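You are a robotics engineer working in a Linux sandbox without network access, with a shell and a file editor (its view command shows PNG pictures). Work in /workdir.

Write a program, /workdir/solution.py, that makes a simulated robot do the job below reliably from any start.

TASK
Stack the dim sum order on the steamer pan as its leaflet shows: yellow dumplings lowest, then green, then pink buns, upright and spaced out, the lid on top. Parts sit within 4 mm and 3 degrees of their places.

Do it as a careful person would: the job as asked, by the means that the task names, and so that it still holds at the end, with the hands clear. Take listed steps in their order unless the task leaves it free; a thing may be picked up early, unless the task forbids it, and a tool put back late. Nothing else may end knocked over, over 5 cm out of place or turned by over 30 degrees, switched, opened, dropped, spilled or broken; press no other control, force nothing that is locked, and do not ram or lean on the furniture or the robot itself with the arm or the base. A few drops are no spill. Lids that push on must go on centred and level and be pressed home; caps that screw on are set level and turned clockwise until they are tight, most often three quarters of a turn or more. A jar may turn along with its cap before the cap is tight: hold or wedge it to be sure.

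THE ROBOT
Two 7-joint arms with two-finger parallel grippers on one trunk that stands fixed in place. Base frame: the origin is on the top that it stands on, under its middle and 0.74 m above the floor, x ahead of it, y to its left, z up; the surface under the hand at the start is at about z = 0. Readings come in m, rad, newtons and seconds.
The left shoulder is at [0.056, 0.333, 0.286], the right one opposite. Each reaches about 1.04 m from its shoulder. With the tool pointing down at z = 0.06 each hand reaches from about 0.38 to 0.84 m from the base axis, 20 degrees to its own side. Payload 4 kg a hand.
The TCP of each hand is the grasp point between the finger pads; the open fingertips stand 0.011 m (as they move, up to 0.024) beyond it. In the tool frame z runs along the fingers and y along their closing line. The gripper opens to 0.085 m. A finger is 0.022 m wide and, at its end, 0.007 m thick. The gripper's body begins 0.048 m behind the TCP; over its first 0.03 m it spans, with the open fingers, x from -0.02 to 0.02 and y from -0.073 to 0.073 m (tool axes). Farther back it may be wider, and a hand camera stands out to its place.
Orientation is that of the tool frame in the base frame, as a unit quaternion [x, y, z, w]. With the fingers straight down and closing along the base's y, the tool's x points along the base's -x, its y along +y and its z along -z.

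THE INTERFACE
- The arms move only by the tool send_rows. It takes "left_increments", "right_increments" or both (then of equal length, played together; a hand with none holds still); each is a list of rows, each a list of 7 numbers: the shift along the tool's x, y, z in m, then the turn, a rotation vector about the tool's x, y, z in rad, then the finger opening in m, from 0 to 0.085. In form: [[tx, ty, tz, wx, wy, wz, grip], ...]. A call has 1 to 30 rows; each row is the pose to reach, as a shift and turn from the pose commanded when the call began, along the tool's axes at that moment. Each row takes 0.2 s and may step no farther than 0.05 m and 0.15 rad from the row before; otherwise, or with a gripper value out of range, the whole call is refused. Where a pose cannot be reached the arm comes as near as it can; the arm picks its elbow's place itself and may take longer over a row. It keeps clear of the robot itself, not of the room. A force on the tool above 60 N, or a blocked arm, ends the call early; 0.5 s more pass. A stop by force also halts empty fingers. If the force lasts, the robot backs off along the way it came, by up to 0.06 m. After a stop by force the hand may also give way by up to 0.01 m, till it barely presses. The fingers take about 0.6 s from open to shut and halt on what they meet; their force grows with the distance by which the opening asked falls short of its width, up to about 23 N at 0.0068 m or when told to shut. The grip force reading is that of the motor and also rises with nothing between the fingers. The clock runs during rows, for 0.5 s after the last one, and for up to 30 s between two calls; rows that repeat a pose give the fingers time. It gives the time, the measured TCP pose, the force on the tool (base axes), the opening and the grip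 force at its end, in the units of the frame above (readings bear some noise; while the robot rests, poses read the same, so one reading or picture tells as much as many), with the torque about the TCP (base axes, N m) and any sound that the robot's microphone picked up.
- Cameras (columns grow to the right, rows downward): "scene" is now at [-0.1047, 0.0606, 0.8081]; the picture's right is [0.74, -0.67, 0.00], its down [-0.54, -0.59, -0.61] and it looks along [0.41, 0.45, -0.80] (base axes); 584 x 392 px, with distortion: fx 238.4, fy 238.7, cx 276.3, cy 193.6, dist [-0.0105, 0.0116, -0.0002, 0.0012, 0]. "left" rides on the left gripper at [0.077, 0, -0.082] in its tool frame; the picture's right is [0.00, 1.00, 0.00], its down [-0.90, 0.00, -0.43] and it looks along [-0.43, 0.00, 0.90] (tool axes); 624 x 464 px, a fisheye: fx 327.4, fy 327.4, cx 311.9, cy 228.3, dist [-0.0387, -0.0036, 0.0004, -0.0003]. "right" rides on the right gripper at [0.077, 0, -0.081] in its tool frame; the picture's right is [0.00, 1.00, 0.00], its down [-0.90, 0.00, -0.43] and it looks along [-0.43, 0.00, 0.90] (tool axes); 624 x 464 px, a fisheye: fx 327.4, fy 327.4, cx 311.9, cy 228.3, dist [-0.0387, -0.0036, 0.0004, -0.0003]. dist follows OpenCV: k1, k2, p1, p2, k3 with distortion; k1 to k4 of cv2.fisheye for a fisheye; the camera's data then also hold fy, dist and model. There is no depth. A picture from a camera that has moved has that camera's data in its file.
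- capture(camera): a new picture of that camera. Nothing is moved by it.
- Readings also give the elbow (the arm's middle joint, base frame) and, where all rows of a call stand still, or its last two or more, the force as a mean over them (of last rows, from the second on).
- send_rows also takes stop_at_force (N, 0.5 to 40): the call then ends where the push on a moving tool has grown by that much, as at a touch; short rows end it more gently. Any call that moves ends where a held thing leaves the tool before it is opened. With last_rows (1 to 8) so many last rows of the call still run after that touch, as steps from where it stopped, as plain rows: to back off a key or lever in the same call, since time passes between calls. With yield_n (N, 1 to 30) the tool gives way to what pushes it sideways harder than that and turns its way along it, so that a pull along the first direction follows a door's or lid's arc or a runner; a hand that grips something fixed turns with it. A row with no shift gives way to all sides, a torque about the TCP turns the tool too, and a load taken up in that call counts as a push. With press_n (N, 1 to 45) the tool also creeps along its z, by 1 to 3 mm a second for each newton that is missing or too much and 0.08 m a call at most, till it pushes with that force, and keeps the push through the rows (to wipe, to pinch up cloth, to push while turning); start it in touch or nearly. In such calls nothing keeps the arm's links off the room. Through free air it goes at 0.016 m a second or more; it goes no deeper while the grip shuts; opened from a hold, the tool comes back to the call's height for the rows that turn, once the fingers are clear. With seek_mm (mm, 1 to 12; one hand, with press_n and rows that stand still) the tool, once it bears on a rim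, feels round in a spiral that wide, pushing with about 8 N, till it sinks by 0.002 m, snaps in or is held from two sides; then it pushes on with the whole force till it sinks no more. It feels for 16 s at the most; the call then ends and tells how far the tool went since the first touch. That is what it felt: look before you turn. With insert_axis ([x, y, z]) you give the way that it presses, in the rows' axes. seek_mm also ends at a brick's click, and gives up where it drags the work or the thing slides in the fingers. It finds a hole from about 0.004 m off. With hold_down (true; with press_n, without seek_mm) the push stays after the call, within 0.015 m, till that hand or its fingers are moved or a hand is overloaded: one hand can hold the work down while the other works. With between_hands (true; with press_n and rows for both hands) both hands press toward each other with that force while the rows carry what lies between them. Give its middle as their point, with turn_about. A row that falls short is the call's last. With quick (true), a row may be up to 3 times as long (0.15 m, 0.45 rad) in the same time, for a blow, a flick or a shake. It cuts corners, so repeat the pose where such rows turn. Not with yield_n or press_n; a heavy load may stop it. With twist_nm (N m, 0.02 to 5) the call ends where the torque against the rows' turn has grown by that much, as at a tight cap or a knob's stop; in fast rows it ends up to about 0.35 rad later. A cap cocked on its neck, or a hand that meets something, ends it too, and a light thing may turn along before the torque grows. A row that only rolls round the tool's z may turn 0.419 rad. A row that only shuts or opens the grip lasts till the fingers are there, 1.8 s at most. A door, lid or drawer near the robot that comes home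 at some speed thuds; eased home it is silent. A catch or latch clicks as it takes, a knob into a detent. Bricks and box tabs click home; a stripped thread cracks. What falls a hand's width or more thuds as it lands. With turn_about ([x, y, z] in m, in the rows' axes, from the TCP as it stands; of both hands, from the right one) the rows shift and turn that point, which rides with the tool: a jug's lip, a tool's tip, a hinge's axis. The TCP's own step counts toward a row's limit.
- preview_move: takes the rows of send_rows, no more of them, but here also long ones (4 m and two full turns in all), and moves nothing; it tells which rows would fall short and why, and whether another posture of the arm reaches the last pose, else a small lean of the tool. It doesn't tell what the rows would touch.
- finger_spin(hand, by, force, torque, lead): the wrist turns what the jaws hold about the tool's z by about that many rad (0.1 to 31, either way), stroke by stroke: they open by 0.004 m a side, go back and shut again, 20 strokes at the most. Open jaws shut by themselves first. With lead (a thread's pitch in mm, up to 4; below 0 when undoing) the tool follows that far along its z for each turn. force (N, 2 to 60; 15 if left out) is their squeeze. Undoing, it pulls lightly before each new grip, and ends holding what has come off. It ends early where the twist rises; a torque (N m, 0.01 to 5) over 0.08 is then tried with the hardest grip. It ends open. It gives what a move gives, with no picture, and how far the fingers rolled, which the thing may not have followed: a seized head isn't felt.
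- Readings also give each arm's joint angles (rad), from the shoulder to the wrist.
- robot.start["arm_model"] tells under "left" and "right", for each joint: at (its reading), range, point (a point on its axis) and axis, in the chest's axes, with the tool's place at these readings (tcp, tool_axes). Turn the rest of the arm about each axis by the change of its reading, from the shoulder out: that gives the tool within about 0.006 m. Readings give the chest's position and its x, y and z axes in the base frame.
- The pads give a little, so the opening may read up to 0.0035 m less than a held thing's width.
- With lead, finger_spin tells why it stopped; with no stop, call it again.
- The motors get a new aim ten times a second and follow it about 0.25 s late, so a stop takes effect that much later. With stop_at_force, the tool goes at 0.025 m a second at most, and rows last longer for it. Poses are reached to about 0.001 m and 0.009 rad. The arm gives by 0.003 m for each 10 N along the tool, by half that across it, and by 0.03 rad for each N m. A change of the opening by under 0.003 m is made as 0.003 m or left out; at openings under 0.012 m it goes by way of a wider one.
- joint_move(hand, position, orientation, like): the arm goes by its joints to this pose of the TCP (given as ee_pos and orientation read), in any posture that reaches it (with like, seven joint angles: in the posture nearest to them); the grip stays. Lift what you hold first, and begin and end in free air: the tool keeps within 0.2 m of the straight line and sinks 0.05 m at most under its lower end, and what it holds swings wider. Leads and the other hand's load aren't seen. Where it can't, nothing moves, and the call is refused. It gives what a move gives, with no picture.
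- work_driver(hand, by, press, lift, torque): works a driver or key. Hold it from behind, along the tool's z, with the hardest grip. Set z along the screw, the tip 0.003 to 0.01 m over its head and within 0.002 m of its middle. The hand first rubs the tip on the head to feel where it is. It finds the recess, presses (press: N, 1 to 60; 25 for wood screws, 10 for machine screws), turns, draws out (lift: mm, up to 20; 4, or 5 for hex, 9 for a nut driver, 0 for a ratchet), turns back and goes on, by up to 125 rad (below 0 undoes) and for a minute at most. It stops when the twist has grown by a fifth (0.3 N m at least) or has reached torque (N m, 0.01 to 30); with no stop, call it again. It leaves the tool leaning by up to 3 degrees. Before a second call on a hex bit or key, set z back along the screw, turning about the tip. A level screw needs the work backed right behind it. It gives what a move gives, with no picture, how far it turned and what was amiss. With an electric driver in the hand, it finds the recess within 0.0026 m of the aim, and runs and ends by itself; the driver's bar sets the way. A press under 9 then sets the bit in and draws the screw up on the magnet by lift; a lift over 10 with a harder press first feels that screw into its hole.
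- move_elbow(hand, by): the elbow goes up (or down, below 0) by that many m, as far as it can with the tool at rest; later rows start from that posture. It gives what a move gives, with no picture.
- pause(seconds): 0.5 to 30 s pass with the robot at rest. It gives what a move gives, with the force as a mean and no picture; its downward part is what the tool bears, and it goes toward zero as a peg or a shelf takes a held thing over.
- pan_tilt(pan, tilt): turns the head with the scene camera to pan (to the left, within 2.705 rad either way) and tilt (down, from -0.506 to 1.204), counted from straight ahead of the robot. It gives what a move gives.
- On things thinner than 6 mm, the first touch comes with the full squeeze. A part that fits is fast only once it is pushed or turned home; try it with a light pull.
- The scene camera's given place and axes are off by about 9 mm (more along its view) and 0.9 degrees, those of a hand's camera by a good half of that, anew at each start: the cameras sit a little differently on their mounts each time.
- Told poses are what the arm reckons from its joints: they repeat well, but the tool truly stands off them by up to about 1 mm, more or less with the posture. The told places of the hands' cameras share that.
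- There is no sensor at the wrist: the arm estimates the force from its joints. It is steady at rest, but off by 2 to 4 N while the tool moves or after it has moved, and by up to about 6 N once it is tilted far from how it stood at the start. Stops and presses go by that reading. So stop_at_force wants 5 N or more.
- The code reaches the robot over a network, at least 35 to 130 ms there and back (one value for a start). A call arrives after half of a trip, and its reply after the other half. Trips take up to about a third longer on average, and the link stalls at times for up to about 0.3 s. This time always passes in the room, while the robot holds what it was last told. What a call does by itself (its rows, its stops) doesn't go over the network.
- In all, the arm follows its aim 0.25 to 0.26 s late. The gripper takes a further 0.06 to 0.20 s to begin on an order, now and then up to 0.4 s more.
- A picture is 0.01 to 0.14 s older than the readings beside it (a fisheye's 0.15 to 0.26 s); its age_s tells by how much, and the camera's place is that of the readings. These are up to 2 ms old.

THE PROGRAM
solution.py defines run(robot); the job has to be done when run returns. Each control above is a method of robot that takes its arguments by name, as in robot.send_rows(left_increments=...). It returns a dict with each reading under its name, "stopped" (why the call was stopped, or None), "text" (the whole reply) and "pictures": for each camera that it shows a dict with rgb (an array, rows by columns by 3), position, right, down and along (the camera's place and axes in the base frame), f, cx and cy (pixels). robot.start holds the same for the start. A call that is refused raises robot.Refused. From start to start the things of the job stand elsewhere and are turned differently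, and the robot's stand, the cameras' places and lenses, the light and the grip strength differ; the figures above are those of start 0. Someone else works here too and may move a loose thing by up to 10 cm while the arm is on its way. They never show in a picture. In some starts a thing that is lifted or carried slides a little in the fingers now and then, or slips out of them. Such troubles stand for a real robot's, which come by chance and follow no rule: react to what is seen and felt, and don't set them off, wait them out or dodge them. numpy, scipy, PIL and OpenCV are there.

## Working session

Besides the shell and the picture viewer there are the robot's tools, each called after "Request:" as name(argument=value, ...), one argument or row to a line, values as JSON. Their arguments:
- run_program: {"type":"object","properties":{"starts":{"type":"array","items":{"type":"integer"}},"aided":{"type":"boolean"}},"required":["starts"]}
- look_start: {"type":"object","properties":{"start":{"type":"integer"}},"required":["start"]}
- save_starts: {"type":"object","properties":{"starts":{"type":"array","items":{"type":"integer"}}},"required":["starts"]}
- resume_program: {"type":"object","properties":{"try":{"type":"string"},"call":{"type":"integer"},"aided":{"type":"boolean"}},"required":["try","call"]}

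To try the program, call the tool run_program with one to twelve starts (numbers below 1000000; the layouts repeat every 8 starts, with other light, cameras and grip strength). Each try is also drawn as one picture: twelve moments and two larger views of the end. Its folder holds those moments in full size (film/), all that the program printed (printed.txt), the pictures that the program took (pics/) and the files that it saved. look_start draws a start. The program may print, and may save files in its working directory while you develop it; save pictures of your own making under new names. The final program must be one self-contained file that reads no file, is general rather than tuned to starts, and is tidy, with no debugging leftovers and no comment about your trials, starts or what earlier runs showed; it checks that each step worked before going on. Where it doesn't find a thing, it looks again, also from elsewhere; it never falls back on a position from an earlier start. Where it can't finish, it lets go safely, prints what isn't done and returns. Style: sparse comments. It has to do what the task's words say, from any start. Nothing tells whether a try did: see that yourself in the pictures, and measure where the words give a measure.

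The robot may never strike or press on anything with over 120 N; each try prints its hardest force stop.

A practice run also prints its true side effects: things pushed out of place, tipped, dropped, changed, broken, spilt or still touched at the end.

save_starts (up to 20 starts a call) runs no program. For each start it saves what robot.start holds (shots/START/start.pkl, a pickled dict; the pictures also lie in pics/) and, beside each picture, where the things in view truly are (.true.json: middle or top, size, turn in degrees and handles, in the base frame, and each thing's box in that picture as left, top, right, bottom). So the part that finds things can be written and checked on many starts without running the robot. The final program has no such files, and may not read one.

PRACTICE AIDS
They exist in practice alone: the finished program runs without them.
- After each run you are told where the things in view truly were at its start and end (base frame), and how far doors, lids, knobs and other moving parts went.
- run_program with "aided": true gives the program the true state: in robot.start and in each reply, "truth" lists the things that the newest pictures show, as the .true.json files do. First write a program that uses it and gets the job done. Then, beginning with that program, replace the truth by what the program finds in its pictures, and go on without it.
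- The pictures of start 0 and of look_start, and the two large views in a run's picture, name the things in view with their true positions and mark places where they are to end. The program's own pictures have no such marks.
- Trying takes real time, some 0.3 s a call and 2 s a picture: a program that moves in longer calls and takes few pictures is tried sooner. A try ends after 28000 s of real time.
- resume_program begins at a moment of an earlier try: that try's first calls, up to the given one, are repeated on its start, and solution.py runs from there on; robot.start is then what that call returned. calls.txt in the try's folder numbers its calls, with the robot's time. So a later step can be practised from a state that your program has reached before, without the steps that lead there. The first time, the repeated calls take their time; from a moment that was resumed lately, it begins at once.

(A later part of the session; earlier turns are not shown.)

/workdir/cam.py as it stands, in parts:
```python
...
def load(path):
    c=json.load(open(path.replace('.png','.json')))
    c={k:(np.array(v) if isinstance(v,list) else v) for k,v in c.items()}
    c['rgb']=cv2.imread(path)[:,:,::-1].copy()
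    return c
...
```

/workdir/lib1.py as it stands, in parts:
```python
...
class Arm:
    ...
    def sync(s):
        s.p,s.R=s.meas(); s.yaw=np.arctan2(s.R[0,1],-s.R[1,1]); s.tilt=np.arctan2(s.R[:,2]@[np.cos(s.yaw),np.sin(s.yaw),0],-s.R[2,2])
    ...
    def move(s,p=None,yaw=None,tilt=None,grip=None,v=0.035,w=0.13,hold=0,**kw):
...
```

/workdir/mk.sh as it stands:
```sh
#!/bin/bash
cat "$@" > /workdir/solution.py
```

Request:
run_program(
  starts=[8,33,10],
  aided=true,
)

```text
start 8: the program ran to its end; ended at 355 s after 277 calls; force stops 0; side effects: none; picture: runs/008_start8/film.png
truly, at the start (base frame, m): dim sum basket middle [0.548, 0.223, 0.04], turned 82.0 degrees; pork dumpling middle [0.657, 0.729, 0.03], turned 82.0 degrees; pork dumpling middle [0.606, 0.811, 0.03], turned 132.0 degrees; pork dumpling middle [0.544, 0.82, 0.03], turned -178.0 degrees; pork dumpling middle [0.411, 0.764, 0.03], turned -128.0 degrees; dim sum basket middle [0.375, 0.238, 0.04], turned 82.0 degrees; chive dumpling middle [0.667, 0.803, 0.032], turned 82.0 degrees; chive dumpling middle [0.534, 0.747, 0.032], turned 132.0 degrees; chive dumpling middle [0.421, 0.837, 0.032], turned -178.0 degrees; dim sum basket middle [0.399, 0.411, 0.04], turned 82.0 degrees; peach bun middle [0.595, 0.738, 0.034], turned 82.0 degrees; peach bun middle [0.472, 0.755, 0.034], turned 132.0 degrees; peach bun middle [0.483, 0.828, 0.034], turned -178.0 degrees; dim sum lid middle [0.424, 0.614, 0.042], turned 82.0 degrees; staff t-shirt middle [0.261, 0.004, 0.044], its own corners (two of the hem, then the upper outer ends) [[0.356, -0.001, 0.004], [0.248, -0.014, 0.002], [0.359, 0.121, 0.012], [0.322, -0.065, 0.001]], the middle of its top edge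 [0.156, 0.051, 0.005], 12% lying open; dim sum leaflet middle [0.221, 0.59, 0.133], turned 82.0 degrees
truly, at the end (base frame, m): dim sum basket middle [0.56, 0.5, 0.122], turned 82.0 degrees; dim sum basket middle [0.56, 0.5, 0.171], turned 82.0 degrees; chive dumpling middle [0.421, 0.838, 0.032], turned -174.0 degrees; dim sum basket middle [0.561, 0.5, 0.073], turned 82.0 degrees; dim sum lid middle [0.56, 0.501, 0.222], turned 82.0 degrees; steamer pan middle [0.56, 0.5, 0.032], turned 82.0 degrees; dim sum board middle [0.5, 0.508, 0.006], turned 82.0 degrees; folded staff t-shirt middle [0.391, -0.275, 0.029], turned 83.0 degrees; folded staff t-shirt middle [0.397, -0.27, 0.01], turned 81.0 degrees; dim sum leaflet middle [0.221, 0.59, 0.133], turned 82.0 degrees; dim sum tray middle [0.539, 0.783, 0.018], turned 82.0 degrees
528, 0.122], 95.0, 0), ([0.573, 0.468, 0.122], -157.0, 0)]
lift 0.0067 [([0.374, 0.238, 0.205], 82.0, 0)]
carry 0.0067 [([0.56, 0.5, 0.122], 82.0, 0), ([0.56, 0.5, 0.205], 82.0, 0), ([0.561, 0.5, 0.073], 82.0, 0)]
stopped stopped in row 7 (left hand): the force on the tool changed by as much as was asked; the commanded pose now lies on the row's line, as far along as the tool got
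touch t 253.5 p [0.5889 0.5644 0.1971] err [0. 0. 0.] rot [0. 0. 0.] F [1.2, 0.9, 1.2] op 0.0067 gf 23.3 q [-0.4   0.72  0.04  1.15 -0.03  1.26  0.86]
stack [([0.56, 0.5, 0.122], 82.0, 0), ([0.56, 0.5, 0.171], 82.0, 0), ([0.561, 0.5, 0.073], 82.0, 0)]
stopped stopped in row 4 (left hand): the held thing left the tool; the commanded pose is now the measured one
peach 0.0 3.5 0.0393 1.8 [0.472 0.755 0.034] [([0.473, 0.756, 0.084], 132.0, 0), ([0.483, 0.828, 0.034], -178.0, 0)]
   carry [([0.527, 0.504, 0.235], 78.0, 0)] [0.526  0.5048 0.175 ]
   set [1.7, -0.3, -1.2] [([0.527, 0.504, 0.175], 78.0, 0)]
   done [([0.527, 0.506, 0.173], 76.0, 0)]
peach 0.0 1.5 0.0393 1.6 [0.483 0.828 0.034] [([0.483, 0.829, 0.083], -178.0, 0)]
   carry [([0.527, 0.506, 0.173], 76.0, 0), ([0.572, 0.468, 0.233], -116.0, 0)] [0.5728 0.4682 0.175 ]
   set [-0.3, -0.7, -0.9] [([0.527, 0.506, 0.173], 76.0, 0), ([0.572, 0.469, 0.174], -116.0, 0)]
   done [([0.527, 0.506, 0.173], 76.0, 0), ([0.572, 0.469, 0.173], -115.0, 0)]
stopped stopped in row 4 (left hand): the held thing left the tool; the commanded pose is now the measured one
peach 0.0 2.1 0.0389 1.4 [0.595 0.738 0.034] [([0.599, 0.741, 0.082], 80.0, 0)]
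   carry [([0.578, 0.523, 0.234], -85.0, 0), ([0.527, 0.506, 0.173], 76.0, 0), ([0.572, 0.469, 0.173], -115.0, 0)] [0.5811 0.527  0.175 ]
   set [0.1, -0.5, -0.1] [([0.578, 0.524, 0.173], -85.0, 0), ([0.527, 0.506, 0.173], 76.0, 0), ([0.572, 0.469, 0.173], -115.0, 0)]
   done [([0.578, 0.523, 0.173], -86.0, 0), ([0.527, 0.506, 0.173], 76.0, 0), ([0.572, 0.469, 0.173], -115.0, 0)]
lid 0.0097 [([0.424, 0.614, 0.256], 82.0, 0)]
stopped stopped in row 9 (left hand): the force on the tool changed by as much as was asked; the commanded pose now lies on the row's line, as far along as the tool got
touch t 350.0 p [0.5604 0.5005 0.2547] err [0. 0. 0.] rot [0. 0. 0.] F [0.3, -1.1, 0.8] op 0.0097 gf 23.6 q [-0.04  0.59  0.54  1.27 -0.3   1.36 -0.88]
lid [([0.56, 0.501, 0.222], 82.0, 0)] [([0.56, 0.5, 0.122], 82.0, 0), ([0.56, 0.5, 0.171], 82.0, 0), ([0.561, 0.5, 0.073], 82.0, 0)] [([0.56, 0.5, 0.032], 82.0, 0)]

start 33: the program ran to its end; ended at 365 s after 279 calls; force stops 2, the hardest at 112 N; side effects: dimsum pork1 broken; picture: runs/008_start33/film.png
truly, at the start (base frame, m): dim sum basket middle [0.23, -0.228, 0.04], turned 33.0 degrees; pork dumpling middle [0.681, 0.025, 0.03], turned 33.0 degrees; pork dumpling middle [0.708, 0.118, 0.03], turned 83.0 degrees; pork dumpling middle [0.674, 0.169, 0.03], turned 133.0 degrees; pork dumpling middle [0.544, 0.232, 0.03], turned -177.0 degrees; dim sum basket middle [0.125, -0.088, 0.04], turned 33.0 degrees; chive dumpling middle [0.742, 0.066, 0.032], turned 33.0 degrees; chive dumpling middle [0.612, 0.129, 0.032], turned 83.0 degrees; chive dumpling middle [0.606, 0.273, 0.032], turned 133.0 degrees; dim sum basket middle [0.271, 0.008, 0.04], turned 33.0 degrees; peach bun middle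 [0.646, 0.077, 0.034], turned 33.0 degrees; peach bun middle [0.578, 0.18, 0.034], turned 83.0 degrees; peach bun middle [0.64, 0.221, 0.034], turned 133.0 degrees; dim sum lid middle [0.441, 0.123, 0.042], turned 33.0 degrees; dim sum leaflet middle [0.338, 0.31, 0.133], turned 37.0 degrees; dim sum tray middle [0.643, 0.149, 0.018], turned 33.0 degrees
truly, at the end (base frame, m): dim sum basket middle [0.23, -0.228, 0.04], turned 33.0 degrees; pork dumpling middle [0.682, 0.029, 0.028], turned 34.0 degrees; pork dumpling middle [0.517, -0.022, 0.048], turned -101.0 degrees; pork dumpling middle [0.577, -0.023, 0.062], turned -164.0 degrees; pork dumpling middle [0.548, -0.015, 0.048], turned 170.0 degrees; dim sum basket middle [0.125, -0.088, 0.04], turned 33.0 degrees; chive dumpling middle [0.742, 0.066, 0.032], turned 33.0 degrees; chive dumpling middle [0.341, -0.151, 0.028], turned -139.0 degrees; chive dumpling middle [0.606, 0.273, 0.032], turned 133.0 degrees; dim sum basket middle [0.54, -0.052, 0.083], turned 52.0 degrees; peach bun middle [0.637, 0.074, 0.034], turned 32.0 degrees; peach bun middle [0.394, -0.021, 0.03], turned 35.0 degrees; peach bun middle [0.629, 0.211, 0.034], turned 135.0 degrees; dim sum lid middle [0.44, 0.123, 0.042], turned 34.0 degrees; dim sum board middle [0.411, -0.004, 0.006], turned 33.0 degrees; steamer pan middle [0.538, -0.047, 0.032], turned 51.0 degrees
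ork 0.0 16.5 0.0288 1.0 [0.681 0.025 0.03 ] [([0.681, 0.025, 0.03], 33.0, 0)]
   carry [([0.484, -0.063, 0.135], -92.0, 3)] [ 0.4776 -0.0611  0.073 ]
   set [3.5, 0.9, 5.1] [([0.486, -0.063, 0.077], -92.0, 4)]
   done [([0.502, -0.015, 0.052], -74.0, 43), ([0.534, -0.019, 0.046], 153.0, 43)]
stopped stopped in row 3 (left hand): the force on the tool passed its limit at 112 N (the readings are from after the stop); the commanded pose is now the measured one
lift 0.0 [([0.23, -0.228, 0.04], 33.0, 0)]
carry 0.0 []
touch t 167.1 p [0.6404 0.1146 0.1064] err [154.1 112.5 -37.6] rot [-3.8 -4.6  0.5] F [1.3, -0.7, 1.7] op 0.0 gf 16.5 q [ 0.04  1.01 -0.74  1.11  0.64  1.21  0.08]
stack []
stopped stopped in row 2 (left hand): the held thing left the tool; the commanded pose is now the measured one
chive 0.0 0.1 0.0343 0.1 [0.606 0.273 0.032] [([0.606, 0.273, 0.032], 133.0, 0)]
   carry [] [ 0.4253 -0.0252  0.124 ]
   set [1.3, -2.2, 1.3] []
   done []
chive 0.0 2.6 0.0343 1.1 [0.612 0.129 0.032] [([0.612, 0.129, 0.081], 83.0, 0)]
   carry [([0.445, -0.067, 0.182], 159.0, 0)] [ 0.4284 -0.0846  0.124 ]
   set [1.6, -0.4, 1.0] [([0.445, -0.066, 0.122], 159.0, 0)]
   done []
chive 0.1 1.1 0.034 0.1 [0.742 0.066 0.032] [([0.742, 0.066, 0.032], 33.0, 0)]
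   carry [] [ 0.4783 -0.0522  0.124 ]
   set [1.9, -1.2, -0.1] []
   done []
lift 0.0 [([0.125, -0.088, 0.04], 33.0, 0)]
carry 0.0 []
touch t 261.8 p [ 0.4685 -0.0185  0.1984] err [-42.7  15.    5.4] rot [   7.2    9.7 -204. ] F [1.3, 0.0, 2.9] op 0.0 gf 16.7 q [ 0.52  0.66 -0.34  1.31  0.22  1.22  0.61]
stack []
peach 0.0 0.2 0.0379 0.5 [0.578 0.181 0.034] [([0.577, 0.178, 0.083], 81.0, 0), ([0.64, 0.221, 0.034], 133.0, 0)]
   carry [([0.387, 0.005, 0.234], 40.0, 0)] [ 0.4253 -0.0252  0.175 ]
   set [1.2, -1.4, 1.8] [([0.385, 0.006, 0.175], 40.0, 0)]
   done [([0.394, -0.021, 0.03], 35.0, 0)]
peach 0.0 0.0 0.0379 0.1 [0.64  0.221 0.034] [([0.629, 0.211, 0.034], 135.0, 0)]
   carry [([0.394, -0.021, 0.03], 35.0, 0)] [ 0.4284 -0.0846  0.175 ]
   set [0.9, -0.2, 1.5] [([0.394, -0.021, 0.03], 35.0, 0)]
   done [([0.394, -0.021, 0.03], 35.0, 0)]
peach 0.0 0.1 0.0379 0.0 [0.646 0.077 0.034] [([0.637, 0.074, 0.034], 32.0, 0)]
   carry [] [ 0.4783 -0.0522  0.175 ]
   set [2.2, -2.3, 2.0] []
   done []
lid 0.0 [([0.44, 0.123, 0.042], 34.0, 0)]
touch t 360.0 p [ 0.4232 -0.0075  0.2503] err [-20.8  46.5   1.3] rot [   5.4   10.  -321.3] F [0.6, -1.3, 1.2] op 0.0 gf 15.8 q [ 0.26  0.65 -0.87  1.36  0.48  1.36 -1.39]
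lid [] [] []

start 10: the program ran to its end; ended at 356 s after 277 calls; force stops 0; side effects: dimsum pork1 broken; dimsum pork3 broken; picture: runs/008_start10/film.png
truly, at the start (base frame, m): dim sum basket middle [0.581, 0.152, 0.04], turned 78.0 degrees; pork dumpling middle [0.725, 0.649, 0.03], turned 78.0 degrees; pork dumpling middle [0.68, 0.734, 0.03], turned 128.0 degrees; pork dumpling middle [0.619, 0.747, 0.03], turned 178.0 degrees; pork dumpling middle [0.482, 0.701, 0.03], turned -132.0 degrees; dim sum basket middle [0.409, 0.179, 0.04], turned 78.0 degrees; chive dumpling middle [0.74, 0.721, 0.032], turned 78.0 degrees; chive dumpling middle [0.604, 0.675, 0.032], turned 128.0 degrees; chive dumpling middle [0.498, 0.773, 0.032], turned 178.0 degrees; dim sum basket middle [0.445, 0.35, 0.04], turned 78.0 degrees; peach bun middle [0.664, 0.662, 0.034], turned 78.0 degrees; peach bun middle [0.543, 0.688, 0.034], turned 128.0 degrees; peach bun middle [0.558, 0.76, 0.034], turned 178.0 degrees; dim sum lid middle [0.485, 0.551, 0.042], turned 78.0 degrees; folded staff t-shirt middle [0.388, -0.334, 0.029], turned 79.0 degrees; folded staff t-shirt middle [0.395, -0.329, 0.01], turned 77.0 degrees
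truly, at the end (base frame, m): dim sum basket middle [0.612, 0.427, 0.122], turned 79.0 degrees; pork dumpling middle [0.733, 0.645, 0.03], turned 70.0 degrees; pork dumpling middle [0.628, 0.698, 0.03], turned -170.0 degrees; dim sum basket middle [0.613, 0.427, 0.171], turned 79.0 degrees; dim sum basket middle [0.613, 0.427, 0.073], turned 81.0 degrees; peach bun middle [0.68, 0.655, 0.034], turned 87.0 degrees; peach bun middle [0.59, 0.673, 0.031], turned -64.0 degrees; peach bun middle [0.559, 0.758, 0.034], turned -170.0 degrees; dim sum lid middle [0.603, 0.425, 0.227], turned 75.0 degrees; steamer pan middle [0.612, 0.427, 0.032], turned 78.0 degrees; dim sum board middle [0.553, 0.439, 0.006], turned 78.0 degrees; folded staff t-shirt middle [0.388, -0.334, 0.029], turned 79.0 degrees; folded staff t-shirt middle [0.395, -0.329, 0.01], turned 77.0 degrees; dim sum tray middle [0.611, 0.711, 0.018], turned 78.0 degrees
ed pose is now the measured one
chive 0.3 0.5 0.0349 0.7 [0.74  0.721 0.032] [([0.741, 0.721, 0.083], 78.0, 0)]
   carry [([0.637, 0.453, 0.183], 96.0, 0), ([0.622, 0.394, 0.122], -155.0, 0), ([0.579, 0.434, 0.122], 120.0, 0)] [0.635  0.4525 0.124 ]
   set [-0.9, -2.3, 0.5] [([0.637, 0.452, 0.125], 96.0, 0), ([0.622, 0.394, 0.122], -155.0, 0), ([0.579, 0.434, 0.122], 120.0, 0)]
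   done [([0.637, 0.452, 0.122], 95.0, 0), ([0.622, 0.394, 0.122], -155.0, 0), ([0.579, 0.434, 0.122], 120.0, 0)]
lift 0.0067 [([0.409, 0.179, 0.206], 78.0, 0)]
carry 0.0067 [([0.612, 0.427, 0.122], 79.0, 0), ([0.613, 0.427, 0.204], 79.0, 0), ([0.613, 0.427, 0.073], 81.0, 0)]
stopped stopped in row 7 (left hand): the force on the tool changed by as much as was asked; the commanded pose now lies on the row's line, as far along as the tool got
touch t 255.5 p [0.6455 0.489  0.1973] err [0. 0. 0.] rot [0. 0. 0.] F [0.2, -1.3, 1.8] op 0.0067 gf 24.3 q [-0.35  0.81 -0.19  1.    0.14  1.34  0.68]
stack [([0.612, 0.427, 0.122], 79.0, 0), ([0.613, 0.427, 0.171], 79.0, 0), ([0.613, 0.427, 0.073], 81.0, 0)]
stopped stopped in row 4 (left hand): the held thing left the tool; the commanded pose is now the measured one
peach 0.0 0.8 0.038 0.0 [0.543 0.688 0.034] [([0.591, 0.67, 0.031], -64.0, 148), ([0.558, 0.76, 0.034], 178.0, 0)]
   carry [] [0.5784 0.4341 0.175 ]
   set [-0.8, -0.4, 0.4] []
   done []
stopped stopped in row 4 (left hand): the held thing left the tool; the commanded pose is now the measured one
stopped stopped in row 4 (left hand): the held thing left the tool; the commanded pose is now the measured one
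peach 0.0 2.6 0.0384 0.2 [0.558 0.76  0.034] [([0.559, 0.758, 0.034], -170.0, 0)]
   carry [] [0.6226 0.3944 0.175 ]
   set [-0.5, -0.2, -1.2] []
   done []
peach 0.0 1.5 0.0384 0.0 [0.666 0.662 0.034] [([0.68, 0.655, 0.034], 87.0, 0), ([0.59, 0.673, 0.031], -64.0, 147)]
   carry [] [0.635  0.4525 0.175 ]
   set [0.7, -1.4, -0.2] []
   done []
lid 0.0101 [([0.477, 0.553, 0.256], 75.0, 0)]
stopped stopped in row 5 (left hand): the force on the tool changed by as much as was asked; the commanded pose now lies on the row's line, as far along as the tool got
touch t 351.4 p [0.5921 0.3997 0.2649] err [0. 0. 0.] rot [0. 0. 0.] F [-0.5, 0.4, 1.1] op 0.0101 gf 25.7 q [ 0.07  0.58  0.37  1.22 -0.2   1.37 -1.04]
lid [([0.603, 0.425, 0.227], 75.0, 8)] [([0.612, 0.427, 0.122], 79.0, 0), ([0.613, 0.427, 0.171], 79.0, 0), ([0.613, 0.427, 0.073], 81.0, 0)] [([0.612, 0.427, 0.032], 78.0, 0)]
```

```bash
cd /workdir; ls runs/008_start10; echo 10; head -42 runs/008_start10/printed.txt | cut -c1-220; echo 33;  head -22 runs/008_start33/printed.txt | cut -c1-220; echo 8; grep -n -A1 stopped runs/008_start8/printed.txt | cut -c1-170 | head -30; grep -n chive runs/008_start8/printed.txt | cut -c1-200
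```

```text
calls.txt
film
film.png
log.pkl
pics
printed.txt
solution.py
10
R t 4.1 p [ 0.4156 -0.5281  0.3496] err [15.6 41.9 -0.4] rot [ -3.9  -1.  -95.7] F [1.1, 0.7, 0.3] op 0.0853 gf 0.1 q [-1.2   1.02 -2.05  1.44  1.03  2.05  3.06]
lift 0.0067 [([0.445, 0.35, 0.107], 78.0, 0)]
carry 0.0063 [([0.612, 0.427, 0.106], 81.0, 1)]
stopped stopped in row 7 (left hand): the force on the tool changed by as much as was asked; the commanded pose now lies on the row's line, as far along as the tool got
touch t 51.1 p [0.6666 0.4716 0.0994] err [0. 0. 0.] rot [0. 0. 0.] F [0.3, -1.4, 1.1] op 0.0063 gf 24.1 q [-0.41  0.97 -0.42  1.05  0.38  1.19  0.9 ]
stack [([0.613, 0.427, 0.073], 81.0, 0)]
stopped stopped in row 4 (left hand): the held thing left the tool; the commanded pose is now the measured one
pork 0.0 0.9 0.0288 0.9 [0.482 0.701 0.03 ] [([0.483, 0.702, 0.081], -133.0, 0)]
   carry [([0.595, 0.454, 0.133], 129.0, 0)] [0.5933 0.4558 0.073 ]
   set [-1.4, 0.3, -1.3] [([0.594, 0.454, 0.074], 129.0, 0)]
   done [([0.593, 0.455, 0.071], 128.0, 0)]
stopped stopped in row 4 (left hand): the held thing left the tool; the commanded pose is now the measured one
pork 0.0 0.1 0.0283 0.0 [0.619 0.747 0.03 ] [([0.68, 0.734, 0.03], 128.0, 0), ([0.628, 0.698, 0.03], -170.0, 180)]
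   carry [([0.593, 0.455, 0.071], 128.0, 0)] [0.5832 0.4083 0.073 ]
   set [1.0, -0.3, 0.3] [([0.593, 0.455, 0.071], 128.0, 0)]
   done [([0.593, 0.455, 0.071], 128.0, 0)]
stopped stopped in row 4 (left hand): the held thing left the tool; the commanded pose is now the measured one
stopped stopped in row 5 (left hand): the held thing left the tool; the commanded pose is now the measured one
pork 0.15 7.4 0.0279 0.0 [0.725 0.649 0.03 ] [([0.743, 0.648, 0.035], 85.0, 28)]
   carry [([0.593, 0.455, 0.071], 128.0, 0)] [0.6307 0.3982 0.073 ]
   set [-1.1, -0.5, 0.5] [([0.593, 0.455, 0.071], 128.0, 0)]
   done [([0.593, 0.455, 0.071], 128.0, 0)]
pork 0.15 3.9 0.0275 3.5 [0.68  0.734 0.03 ] [([0.681, 0.733, 0.08], 129.0, 0), ([0.628, 0.698, 0.03], -170.0, 180)]
   carry [([0.642, 0.446, 0.132], 129.0, 0), ([0.593, 0.455, 0.071], 128.0, 0)] [0.6408 0.4457 0.073 ]
   set [-1.0, -0.1, -0.4] [([0.641, 0.446, 0.073], 129.0, 0), ([0.593, 0.455, 0.071], 128.0, 0)]
   done [([0.642, 0.446, 0.071], 130.0, 0), ([0.593, 0.455, 0.071], 128.0, 0)]
lift 0.0067 [([0.581, 0.152, 0.156], 78.0, 1)]
carry 0.0067 [([0.613, 0.427, 0.156], 79.0, 0), ([0.613, 0.427, 0.073], 81.0, 0)]
stopped stopped in row 7 (left hand): the force on the tool changed by as much as was asked; the commanded pose now lies on the row's line, as far along as the tool got
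touch t 161.9 p [0.6028 0.4967 0.1471] err [0. 0. 0.] rot [0. 0. 0.] F [-0.7, -0.1, -0.9] op 0.0067 gf 24.7 q [-0.37  0.75 -0.13  1.28  0.1   1.12  0.1 ]
stack [([0.612, 0.427, 0.122], 79.0, 0), ([0.613, 0.427, 0.073], 81.0, 0)]
stopped stopped in row 4 (left hand): the held thing left the tool; the commanded pose is now the measured one
chive 0.0 1.4 0.0349 0.8 [0.498 0.773 0.032] [([0.498, 0.773, 0.08], 178.0, 1)]
   carry [([0.579, 0.435, 0.183], 121.0, 0)] [0.5784 0.4341 0.124 ]
   set [0.3, 0.0, -0.8] [([0.579, 0.435, 0.123], 121.0, 0)]
   done [([0.579, 0.434, 0.122], 120.0, 0)]
chive 0.0 1.8 0.0349 1.8 [0.602 0.673 0.032] [([0.602, 0.673, 0.081], 128.0, 0)]
   carry [([0.623, 0.394, 0.183], -156.0, 1), ([0.579, 0.434, 0.122], 120.0, 0)] [0.6226 0.3944 0.124 ]
   set [-0.7, 0.2, -0.8] [([0.622, 0.394, 0.123], -156.0, 1), ([0.579, 0.434, 0.122], 120.0, 0)]
   done [([0.622, 0.394, 0.122], -155.0, 0), ([0.579, 0.434, 0.122], 120.0, 0)]
stopped stopped in row 4 (left hand): the held thing left the tool; the commanded pose is now the measured one
chive 0.3 0.5 0.0349 0.7 [0.74  0.721 0.032] [([0.741, 0.721, 0.083], 78.0, 0)]
33
R t 5.1 p [ 0.4787 -0.3788  0.3477] err [ 78.7 191.2  -2.3] rot [    5.    -10.1 -1555.3] F [-1.4, 1.6, 1.5] op 0.0852 gf 0.1 q [ 0.66  0.98  2.07  1.46 -0.96  2.04 -3.06]
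lift 0.0067 [([0.271, 0.008, 0.107], 34.0, 0)]
carry 0.0067 [([0.444, -0.054, 0.106], 34.0, 0)]
stopped stopped in row 7 (left hand): the force on the tool changed by as much as was asked; the commanded pose now lies on the row's line, as far along as the tool got
touch t 51.5 p [ 0.514  -0.0606  0.0992] err [0. 0. 0.] rot [0. 0. 0.] F [1.1, -2.8, 1.3] op 0.0067 gf 19.5 q [ 0.35  1.02 -0.83  1.17  0.73  1.24  0.52]
stack [([0.444, -0.054, 0.073], 34.0, 0)]
pork 0.0 2.1 0.0293 1.9 [0.544 0.232 0.03 ] [([0.543, 0.231, 0.08], -177.0, 0)]
   carry [([0.451, -0.02, 0.133], 93.0, 0)] [ 0.4511 -0.0204  0.073 ]
   set [1.7, -2.0, 1.6] [([0.451, -0.02, 0.073], 93.0, 0)]
   done [([0.45, -0.02, 0.071], 92.0, 0)]
pork 0.0 1.5 0.0288 2.0 [0.674 0.169 0.03 ] [([0.708, 0.118, 0.03], 83.0, 0), ([0.674, 0.169, 0.08], 132.0, 0)]
   carry [([0.41, -0.047, 0.133], 135.0, 0), ([0.45, -0.02, 0.071], 92.0, 0)] [ 0.4104 -0.0469  0.073 ]
   set [0.8, -1.4, 0.5] [([0.41, -0.047, 0.073], 135.0, 0), ([0.45, -0.02, 0.071], 92.0, 0)]
   done [([0.41, -0.047, 0.071], 132.0, 0), ([0.45, -0.02, 0.071], 92.0, 0)]
pork 0.0 1.4 0.0293 1.2 [0.708 0.118 0.03 ] [([0.709, 0.117, 0.08], 84.0, 0)]
   carry [([0.445, -0.081, 0.134], 177.0, 1), ([0.41, -0.047, 0.071], 132.0, 0), ([0.45, -0.02, 0.071], 92.0, 0)] [ 0.4369 -0.0876  0.073 ]
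   set [2.5, -0.2, 1.4] [([0.445, -0.081, 0.074], 177.0, 1), ([0.41, -0.047, 0.071], 132.0, 0), ([0.45, -0.02, 0.071], 92.0, 0)]
   done [([0.446, -0.081, 0.071], 179.0, 0), ([0.41, -0.047, 0.071], 132.0, 0), ([0.45, -0.02, 0.071], 92.0, 0)]
stopped stopped in row 3 (left hand): the force on the tool passed its limit at 86 N (the readings are from after the stop); the commanded pose is now the measured one
stopped stopped in row 3 (left hand): the held thing left the tool; the commanded pose is now the measured one
pork 0.0 16.5 0.0288 1.0 [0.681 0.025 0.03 ] [([0.681, 0.025, 0.03], 33.0, 0)]
   carry [([0.484, -0.063, 0.135], -92.0, 3)] [ 0.4776 -0.0611  0.073 ]
8
24:stopped stopped in row 7 (left hand): the force on the tool changed by as much as was asked; the commanded pose now lies on the row's line, as far along as the tool go
25-touch t 163.8 p [0.5467 0.569  0.1477] err [0. 0. 0.] rot [0. 0. 0.] F [-0.2, 0.0, 1.3] op 0.0067 gf 23.9 q [-0.4   0.69  0.11  1.4  -0.08  1.06  0.32]
--
27:stopped stopped in row 4 (left hand): the held thing left the tool; the commanded pose is now the measured one
28-chive 0.0 1.6 0.0344 0.1 [0.421 0.837 0.032] [([0.421, 0.838, 0.032], -174.0, 0)]
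--
42:stopped stopped in row 7 (left hand): the force on the tool changed by as much as was asked; the commanded pose now lies on the row's line, as far along as the tool go
43-touch t 253.5 p [0.5889 0.5644 0.1971] err [0. 0. 0.] rot [0. 0. 0.] F [1.2, 0.9, 1.2] op 0.0067 gf 23.3 q [-0.4   0.72  0.04  1.15 -0.03  1.26  0.86]
--
45:stopped stopped in row 4 (left hand): the held thing left the tool; the commanded pose is now the measured one
46-peach 0.0 3.5 0.0393 1.8 [0.472 0.755 0.034] [([0.473, 0.756, 0.084], 132.0, 0), ([0.483, 0.828, 0.034], -178.0, 0)]
--
54:stopped stopped in row 4 (left hand): the held thing left the tool; the commanded pose is now the measured one
55-peach 0.0 2.1 0.0389 1.4 [0.595 0.738 0.034] [([0.599, 0.741, 0.082], 80.0, 0)]
--
60:stopped stopped in row 9 (left hand): the force on the tool changed by as much as was asked; the commanded pose now lies on the row's line, as far along as the tool go
61-touch t 350.0 p [0.5604 0.5005 0.2547] err [0. 0. 0.] rot [0. 0. 0.] F [0.3, -1.1, 0.8] op 0.0097 gf 23.6 q [-0.04  0.59  0.54  1.27 -0.3   1.36 -0.88]
28:chive 0.0 1.6 0.0344 0.1 [0.421 0.837 0.032] [([0.421, 0.838, 0.032], -174.0, 0)]
32:chive 0.0 2.3 0.0353 1.8 [0.534 0.747 0.032] [([0.534, 0.746, 0.081], 132.0, 0)]
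36:chive 0.25 1.5 0.0349 2.2 [0.667 0.803 0.032] [([0.667, 0.803, 0.081], 82.0, 0)]
```

```bash
cd /workdir; sed -n 38,75p runs/008_start10/calls.txt | tr '\n' ';'; python3 - <<'E'
import pickle,cv2,numpy as np
log=pickle.load(open('runs/008_start10/log.pkl','rb'))
ims=[]
for i,(tag,c,tr,(p,R),op) in enumerate(log):
    if tag in('f_down','f_lift'):
        im=c['rgb'][150:430,180:450,::-1].copy(); cv2.putText(im,f'{i} {tag} {op}',(3,15),0,.5,(0,255,255),1); ims.append(im)
        ts=[t for t in tr if 'dumpling' in t['name'] or 'bun' in t['name']]
        t=min(ts,key=lambda t:np.linalg.norm(np.array(t['centre'])[:2]-p[:2]))
        print(i,tag,np.round(p,4),t['name'],t['centre'],t['yaw'],t['tilt'],np.round(R.T@(t['centre']-p)*1e3,1))
while len(ims)%6: ims.append(ims[0]*0)
cv2.imwrite('v/b.png',np.vstack([np.hstack(ims[i:i+6]) for i in range(0,len(ims),6)]))
E
```

```text
38 56.1 s send_rows;39 56.2 s capture;40 59.5 s send_rows;41 61.0 s send_rows;42 61.2 s capture;43 63.0 s send_rows;44 63.0 s capture;45 64.8 s send_rows;46 66.4 s send_rows;47 66.4 s capture;48 67.4 s send_rows;49 71.2 s send_rows;50 71.2 s capture;51 73.4 s send_rows;52 73.4 s capture;53 74.8 s send_rows;54 76.2 s send_rows;55 77.5 s send_rows;56 80.2 s send_rows;57 80.3 s capture;58 83.0 s send_rows;59 84.5 s send_rows;60 84.6 s capture;61 86.4 s send_rows;62 86.4 s capture;63 88.1 s send_rows;64 89.6 s send_rows;65 89.7 s capture;66 90.7 s send_rows;67 93.7 s send_rows;68 93.7 s capture;69 95.9 s send_rows;70 95.9 s capture;71 97.3 s send_rows;72 98.6 s send_rows;73 100.2 s send_rows;74 101.9 s send_rows;75 102.0 s capture;15 f_down [0.4811 0.7006 0.043 ] pork dumpling [0.482, 0.701, 0.03] -132.0 0 [ 0.9  0.3 13. ]
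16 f_lift [0.4822 0.7015 0.0928] pork dumpling [0.483, 0.702, 0.081] -133.0 0 [ 0.9  0.2 11.8]
21 f_down [0.6193 0.747  0.0425] pork dumpling [0.619, 0.747, 0.03] 178.0 0 [-0.2 -0.2 12.5]
22 f_lift [0.6194 0.7472 0.0934] pork dumpling [0.628, 0.698, 0.03] -170.0 180 [-22.3  44.7  63.4]
27 f_down [0.7232 0.6482 0.0446] pork dumpling [0.725, 0.649, 0.03] 78.0 0 [-0.2  0.  14.7]
28 f_lift [0.7229 0.6479 0.0944] pork dumpling [0.743, 0.648, 0.035] 85.0 28 [ 9.5  8.4 61.4]
33 f_down [0.6778 0.7325 0.0444] pork dumpling [0.68, 0.734, 0.03] 128.0 0 [ 0.5 -0.  14.6]
34 f_lift [0.678  0.7324 0.0945] pork dumpling [0.681, 0.733, 0.08] 129.0 0 [ 0.6  1.1 14.8]
45 f_down [0.4978 0.7729 0.0446] chive dumpling [0.498, 0.773, 0.032] 178.0 0 [ 0.2  0.1 12.6]
46 f_lift [0.4981 0.7732 0.0924] chive dumpling [0.498, 0.773, 0.08] 178.0 1 [-0.2  0.  12.4]
51 f_down [0.6018 0.6731 0.0427] chive dumpling [0.602, 0.673, 0.032] 128.0 0 [ 0.2  0.2 10.7]
52 f_lift [0.6018 0.6731 0.0929] chive dumpling [0.602, 0.673, 0.081] 128.0 0 [ 0.2  0.2 11.9]
57 f_down [0.7364 0.7192 0.0453] chive dumpling [0.74, 0.721, 0.032] 78.0 0 [-0.1  0.2 13.9]
58 f_lift [0.7363 0.7191 0.095 ] chive dumpling [0.741, 0.721, 0.083] 78.0 0 [ 1.3  0.7 12.9]
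69 f_down [0.5429 0.6878 0.0434] peach bun [0.543, 0.688, 0.034] 128.0 0 [ 0.2 -0.1  9.4]
70 f_lift [0.5432 0.688  0.0931] peach bun [0.591, 0.67, 0.031] -64.0 148 [27.4 43.2 62.1]
75 f_down [0.5581 0.7599 0.0426] peach bun [0.558, 0.76, 0.034] 178.0 0 [ 0.  -0.1  8.6]
76 f_lift [0.5586 0.7597 0.093 ] peach bun [0.559, 0.758, 0.034] -170.0 0 [-0.7  1.6 59. ]
81 f_down [0.656  0.6323 0.0461] peach bun [0.678, 0.655, 0.033] 85.0 0 [ 29.7 -10.6  13.3]
82 f_lift [0.6564 0.6322 0.0964] peach bun [0.68, 0.655, 0.034] 87.0 0 [ 30.9 -10.   62.6]
```

View /workdir/v/b.png

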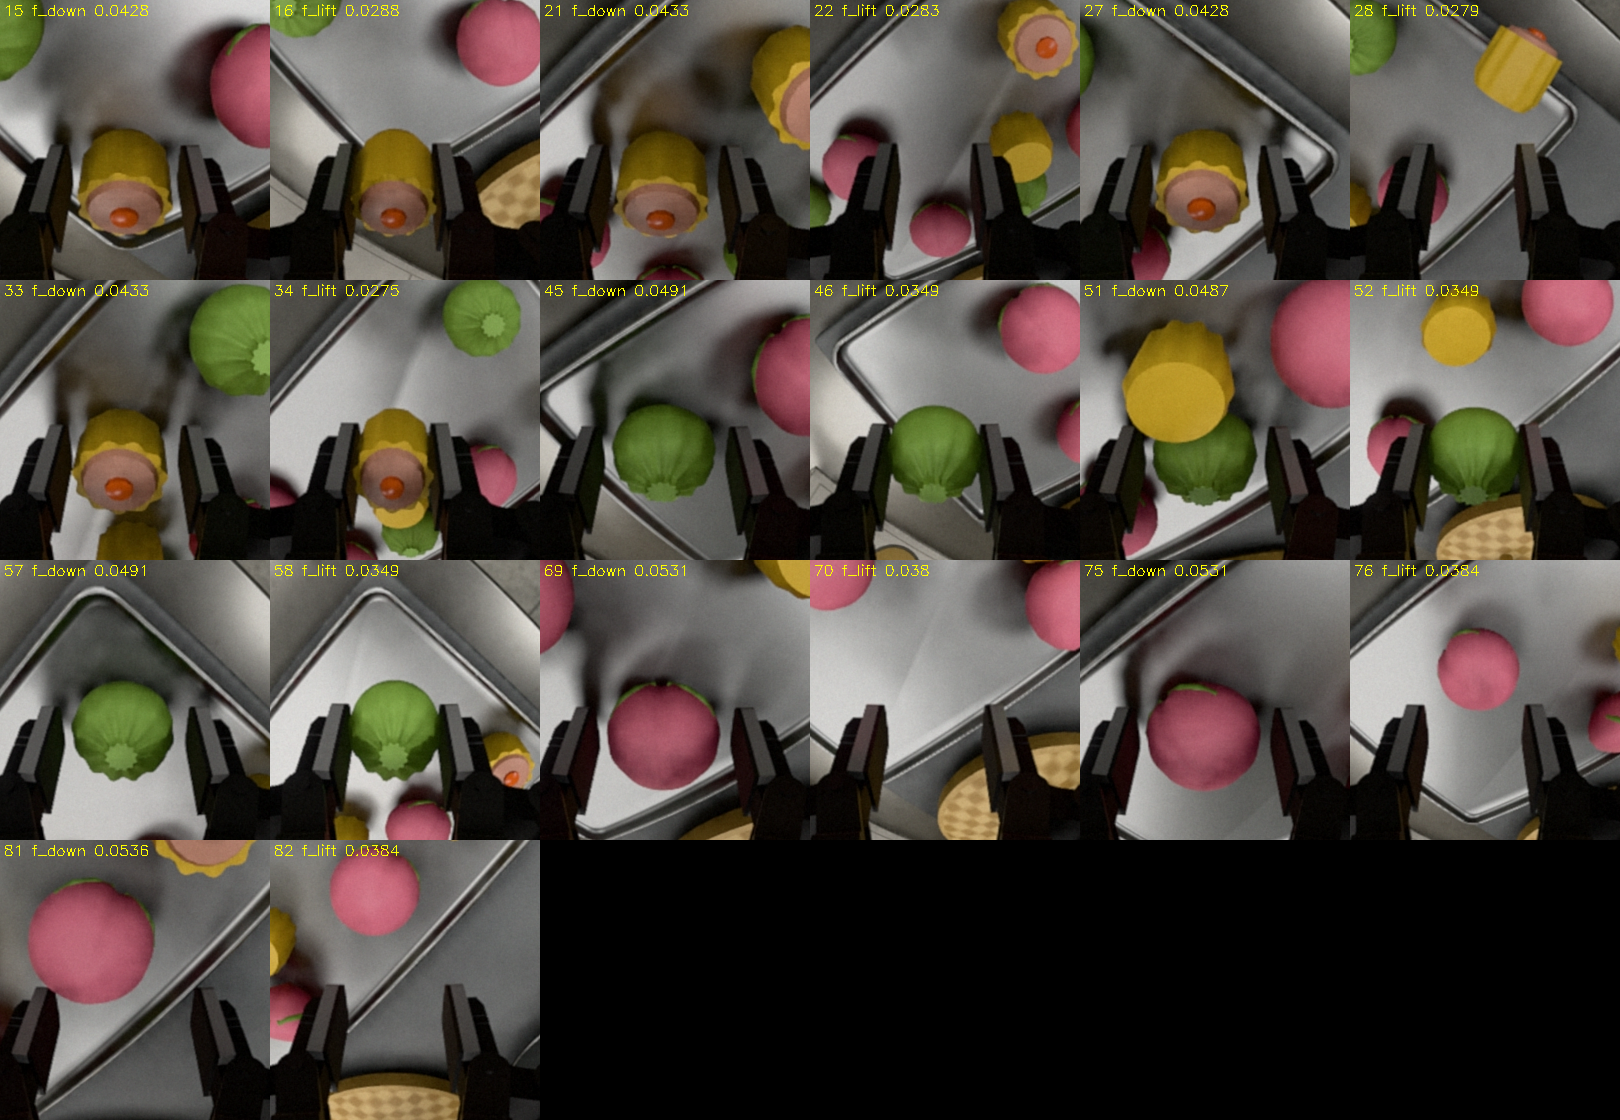

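```bash
cd /workdir; cat > e6.py <<'E'
def run(robot):
    L=Arm(robot,'left')
    L.move([L.p[0],L.p[1],0.35]); L.move([0.52,0.66,0.2],yaw=0.5,hold=1); r=robot.capture(camera='left')
    SH=np.array([.056,.333])
    food=[t for t in r['truth'] if ('dumpling' in t['name'] or 'bun' in t['name']) and np.linalg.norm(t['centre'][:2]-SH)<0.70]
    def cur(t,p):
        ts=[u for u in L.last['truth'] if u['name']==t['name']]
        return min(ts,key=lambda u:np.linalg.norm(np.array(u['centre'][:2])-p[:2]))
    def rows(gs):
        L.last=robot.send_rows(left_increments=[[0,0,0,0,0,0,float(g)] for g in gs]); L.grip=gs[-1]
        if L.last['stopped']: L.sync()
        return ('S!' if L.last['stopped'] else '')+f"{L['opening']*1e3:.1f}/{L['grip_force']}"
    for t in food:
        D=t['size'][0]; p=np.array(t['centre'])
        print(t['name'],p)
        L.move([p[0],p[1],0.09],grip=D+.009,hold=1); robot.capture(camera='left')
        for name,seq in [('jump2.5',[[-2.5]*4]),('steps2.5',[[3.5],[.4],[-2.7]*3]),('steps4',[[2.2],[-.9],[-4]*3]),('jump4',[[-4]*4]),('steps6',[[3.3],[.2],[-2.9],[-6]*3])]:
            L.move([p[0],p[1],0.043],v=.015,hold=1)
            u=cur(t,p)
            if u['tilt']>5: print('  tipped'); break
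            p=np.array(u['centre']); out=[]
            for s in seq: out.append(rows([D+x*1e-3 for x in s]))
            for k in range(3):
                L.last=robot.pause(seconds=0.5); out.append(str(L['grip_force']))
            u1=cur(t,p)
            r=L.move([p[0],p[1],0.055],v=.006,hold=1); u2=cur(t,p); out.append('lift '+('S!' if r['stopped'] else '')+str(L['grip_force']))
            L.move([p[0],p[1],0.0432],v=.006,hold=1); L.move(grip=D+.009,hold=1); u3=cur(t,p)
            print('  ',name,' '.join(out),[(np.round((np.array(x['centre'])-p)*1e3).astype(int).tolist(),round(x['yaw']-u['yaw']),x['tilt']) for x in (u1,u2,u3)])
            if np.linalg.norm(np.array(u3['centre'])-p)>0.003: break
            p=np.array(u3['centre'])
        L.move([p[0],p[1],0.09])
E
./mk.sh lib1.py e6.py
```

```text
(no output)
```

Request:
run_program(
  starts=[10],
  aided=true,
)

```text
start 10: the program ran to its end; ended at 409 s after 353 calls; force stops 0; side effects: dimsum pork4 broken; picture: runs/009_start10/film.png
truly, at the start (base frame, m): dim sum basket middle [0.581, 0.152, 0.04], turned 78.0 degrees; pork dumpling middle [0.725, 0.649, 0.03], turned 78.0 degrees; pork dumpling middle [0.68, 0.734, 0.03], turned 128.0 degrees; pork dumpling middle [0.619, 0.747, 0.03], turned 178.0 degrees; pork dumpling middle [0.482, 0.701, 0.03], turned -132.0 degrees; dim sum basket middle [0.409, 0.179, 0.04], turned 78.0 degrees; chive dumpling middle [0.74, 0.721, 0.032], turned 78.0 degrees; chive dumpling middle [0.604, 0.675, 0.032], turned 128.0 degrees; chive dumpling middle [0.498, 0.773, 0.032], turned 178.0 degrees; dim sum basket middle [0.445, 0.35, 0.04], turned 78.0 degrees; peach bun middle [0.664, 0.662, 0.034], turned 78.0 degrees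; peach bun middle [0.543, 0.688, 0.034], turned 128.0 degrees; peach bun middle [0.558, 0.76, 0.034], turned 178.0 degrees; dim sum lid middle [0.485, 0.551, 0.042], turned 78.0 degrees; folded staff t-shirt middle [0.388, -0.334, 0.029], turned 79.0 degrees; folded staff t-shirt middle [0.395, -0.329, 0.01], turned 77.0 degrees
truly, at the end (base frame, m): dim sum basket middle [0.581, 0.152, 0.04], turned 78.0 degrees; pork dumpling middle [0.725, 0.649, 0.03], turned 78.0 degrees; pork dumpling middle [0.68, 0.734, 0.03], turned 128.0 degrees; pork dumpling middle [0.62, 0.744, 0.03], turned 173.0 degrees; pork dumpling middle [0.483, 0.7, 0.03], turned -132.0 degrees; dim sum basket middle [0.409, 0.179, 0.04], turned 78.0 degrees; chive dumpling middle [0.74, 0.721, 0.032], turned 78.0 degrees; chive dumpling middle [0.605, 0.674, 0.032], turned 131.0 degrees; chive dumpling middle [0.498, 0.772, 0.032], turned 174.0 degrees; dim sum basket middle [0.445, 0.35, 0.04], turned 78.0 degrees; peach bun middle [0.666, 0.658, 0.034], turned 75.0 degrees; peach bun middle [0.543, 0.686, 0.034], turned 130.0 degrees; peach bun middle [0.56, 0.759, 0.034], turned 175.0 degrees; dim sum lid middle [0.485, 0.551, 0.042], turned 78.0 degrees; dim sum tray middle [0.611, 0.711, 0.018], turned 78.0 degrees; folded staff t-shirt middle [0.388, -0.334, 0.029], turned 79.0 degrees
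1.9 1.0 lift 1.3 [([0, 0, 0], 0, 0), ([0, 0, 12], 0, 0), ([0, 0, 0], 0, 0)]
chive dumpling [0.498 0.773 0.032]
   jump2.5 36.7/0.4 0.5 0.1 0.5 lift 1.0 [([0, -1, 0], -1, 0), ([0, -1, 12], -1, 0), ([1, 0, 0], -2, 0)]
   steps2.5 42.8/0.0 39.7/0.1 S!36.7/0.6 0.3 0.9 0.5 lift 0.2 [([0, 0, 0], 1, 0), ([0, 0, 12], 1, 0), ([-1, -1, 0], 1, 0)]
   steps4 41.2/0.1 38.4/0.1 35.3/1.9 1.9 1.4 1.4 lift 0.8 [([0, 0, 0], 0, 0), ([0, 0, 11], 0, 0), ([0, 0, 0], -1, 0)]
   jump4 35.3/0.9 1.1 1.7 1.2 lift 1.1 [([0, 0, 0], 0, 0), ([0, 0, 11], 0, 0), ([0, 0, 0], 0, 0)]
   steps6 42.0/0.0 39.3/0.1 36.3/0.7 S!34.0/3.1 0.8 1.3 1.2 lift 1.3 [([0, 0, 0], 0, 0), ([0, 0, 11], 0, 0), ([0, 0, 0], -2, 0)]
peach bun [0.664 0.662 0.034]
   jump2.5 40.7/0.9 0.8 0.5 0.3 lift 0.8 [([1, -1, 0], 0, 0), ([1, -1, 11], 0, 0), ([1, -1, 0], 0, 0)]
   steps2.5 46.4/0.0 43.7/0.1 S!40.7/0.4 0.8 0.9 0.5 lift 1.0 [([0, 0, 0], 0, 0), ([0, 0, 12], 0, 0), ([1, 0, 0], -1, 0)]
   steps4 45.6/0.1 42.4/0.0 38.0/2.7 2.8 2.5 2.4 lift 1.9 [([1, -1, 0], 0, 0), ([0, -1, 11], 0, 0), ([0, -1, 0], 0, 0)]
   jump4 S!41.2/0.2 0.0 1.8 1.3 lift 1.9 [([0, -1, 0], -1, 0), ([1, 0, 12], -1, 0), ([0, -1, 0], -2, 0)]
   steps6 46.4/0.1 43.7/0.0 39.9/1.3 S!39.3/4.0 2.2 2.0 2.2 lift 1.8 [([0, -1, 0], 0, 0), ([0, -1, 11], 0, 0), ([0, -1, 0], 0, 0)]
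peach bun [0.543 0.688 0.034]
   jump2.5 S!42.0/0.1 5.9 0.4 0.1 lift 0.0 [([0, -1, 0], 0, 0), ([0, 0, 13], 1, 0), ([0, -1, 0], 1, 0)]
   steps2.5 46.0/0.1 43.3/0.1 40.7/0.6 0.8 0.6 0.3 lift 0.6 [([0, 0, 0], 0, 0), ([0, 0, 12], 0, 0), ([0, 0, 0], 0, 0)]
   steps4 45.1/0.0 42.4/0.1 39.3/0.7 1.0 1.4 1.0 lift 1.1 [([0, 0, 0], 0, 0), ([0, -1, 11], 0, 0), ([0, 0, 0], 0, 0)]
   jump4 39.7/1.2 0.8 1.0 1.0 lift 0.9 [([0, 0, 0], 0, 0), ([1, 0, 11], 0, 0), ([0, -1, 0], 0, 0)]
   steps6 46.0/0.1 43.3/0.0 40.3/0.2 S!38.9/2.9 2.3 2.0 2.0 lift 2.3 [([0, -1, 0], 1, 0), ([1, 0, 11], 1, 0), ([0, 0, 0], 1, 0)]
peach bun [0.558 0.76  0.034]
   jump2.5 40.7/0.2 0.7 0.8 0.0 lift 0.3 [([1, 0, 0], -1, 0), ([1, 0, 11], -1, 0), ([1, 0, 0], -1, 0)]
   steps2.5 46.4/0.0 43.7/0.0 S!40.7/0.1 0.1 0.3 0.3 lift 0.4 [([0, 0, 0], 0, 0), ([0, 0, 12], 0, 0), ([0, 0, 0], 0, 0)]
   steps4 44.7/0.0 42.0/0.2 38.9/1.6 1.6 1.1 1.7 lift 1.6 [([0, 0, 0], 0, 0), ([0, 0, 11], 0, 0), ([1, 0, 0], 0, 0)]
   jump4 38.9/1.4 1.2 1.1 0.7 lift 0.6 [([0, -1, 0], -1, 0), ([-1, -1, 11], -1, 0), ([-1, -1, 0], -1, 0)]
   steps6 46.4/0.2 43.7/0.1 40.7/0.6 S!39.7/0.8 2.1 2.0 2.2 lift 1.8 [([1, 0, 0], 0, 0), ([1, 0, 12], 0, 0), ([1, 0, 0], -1, 0)]
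```

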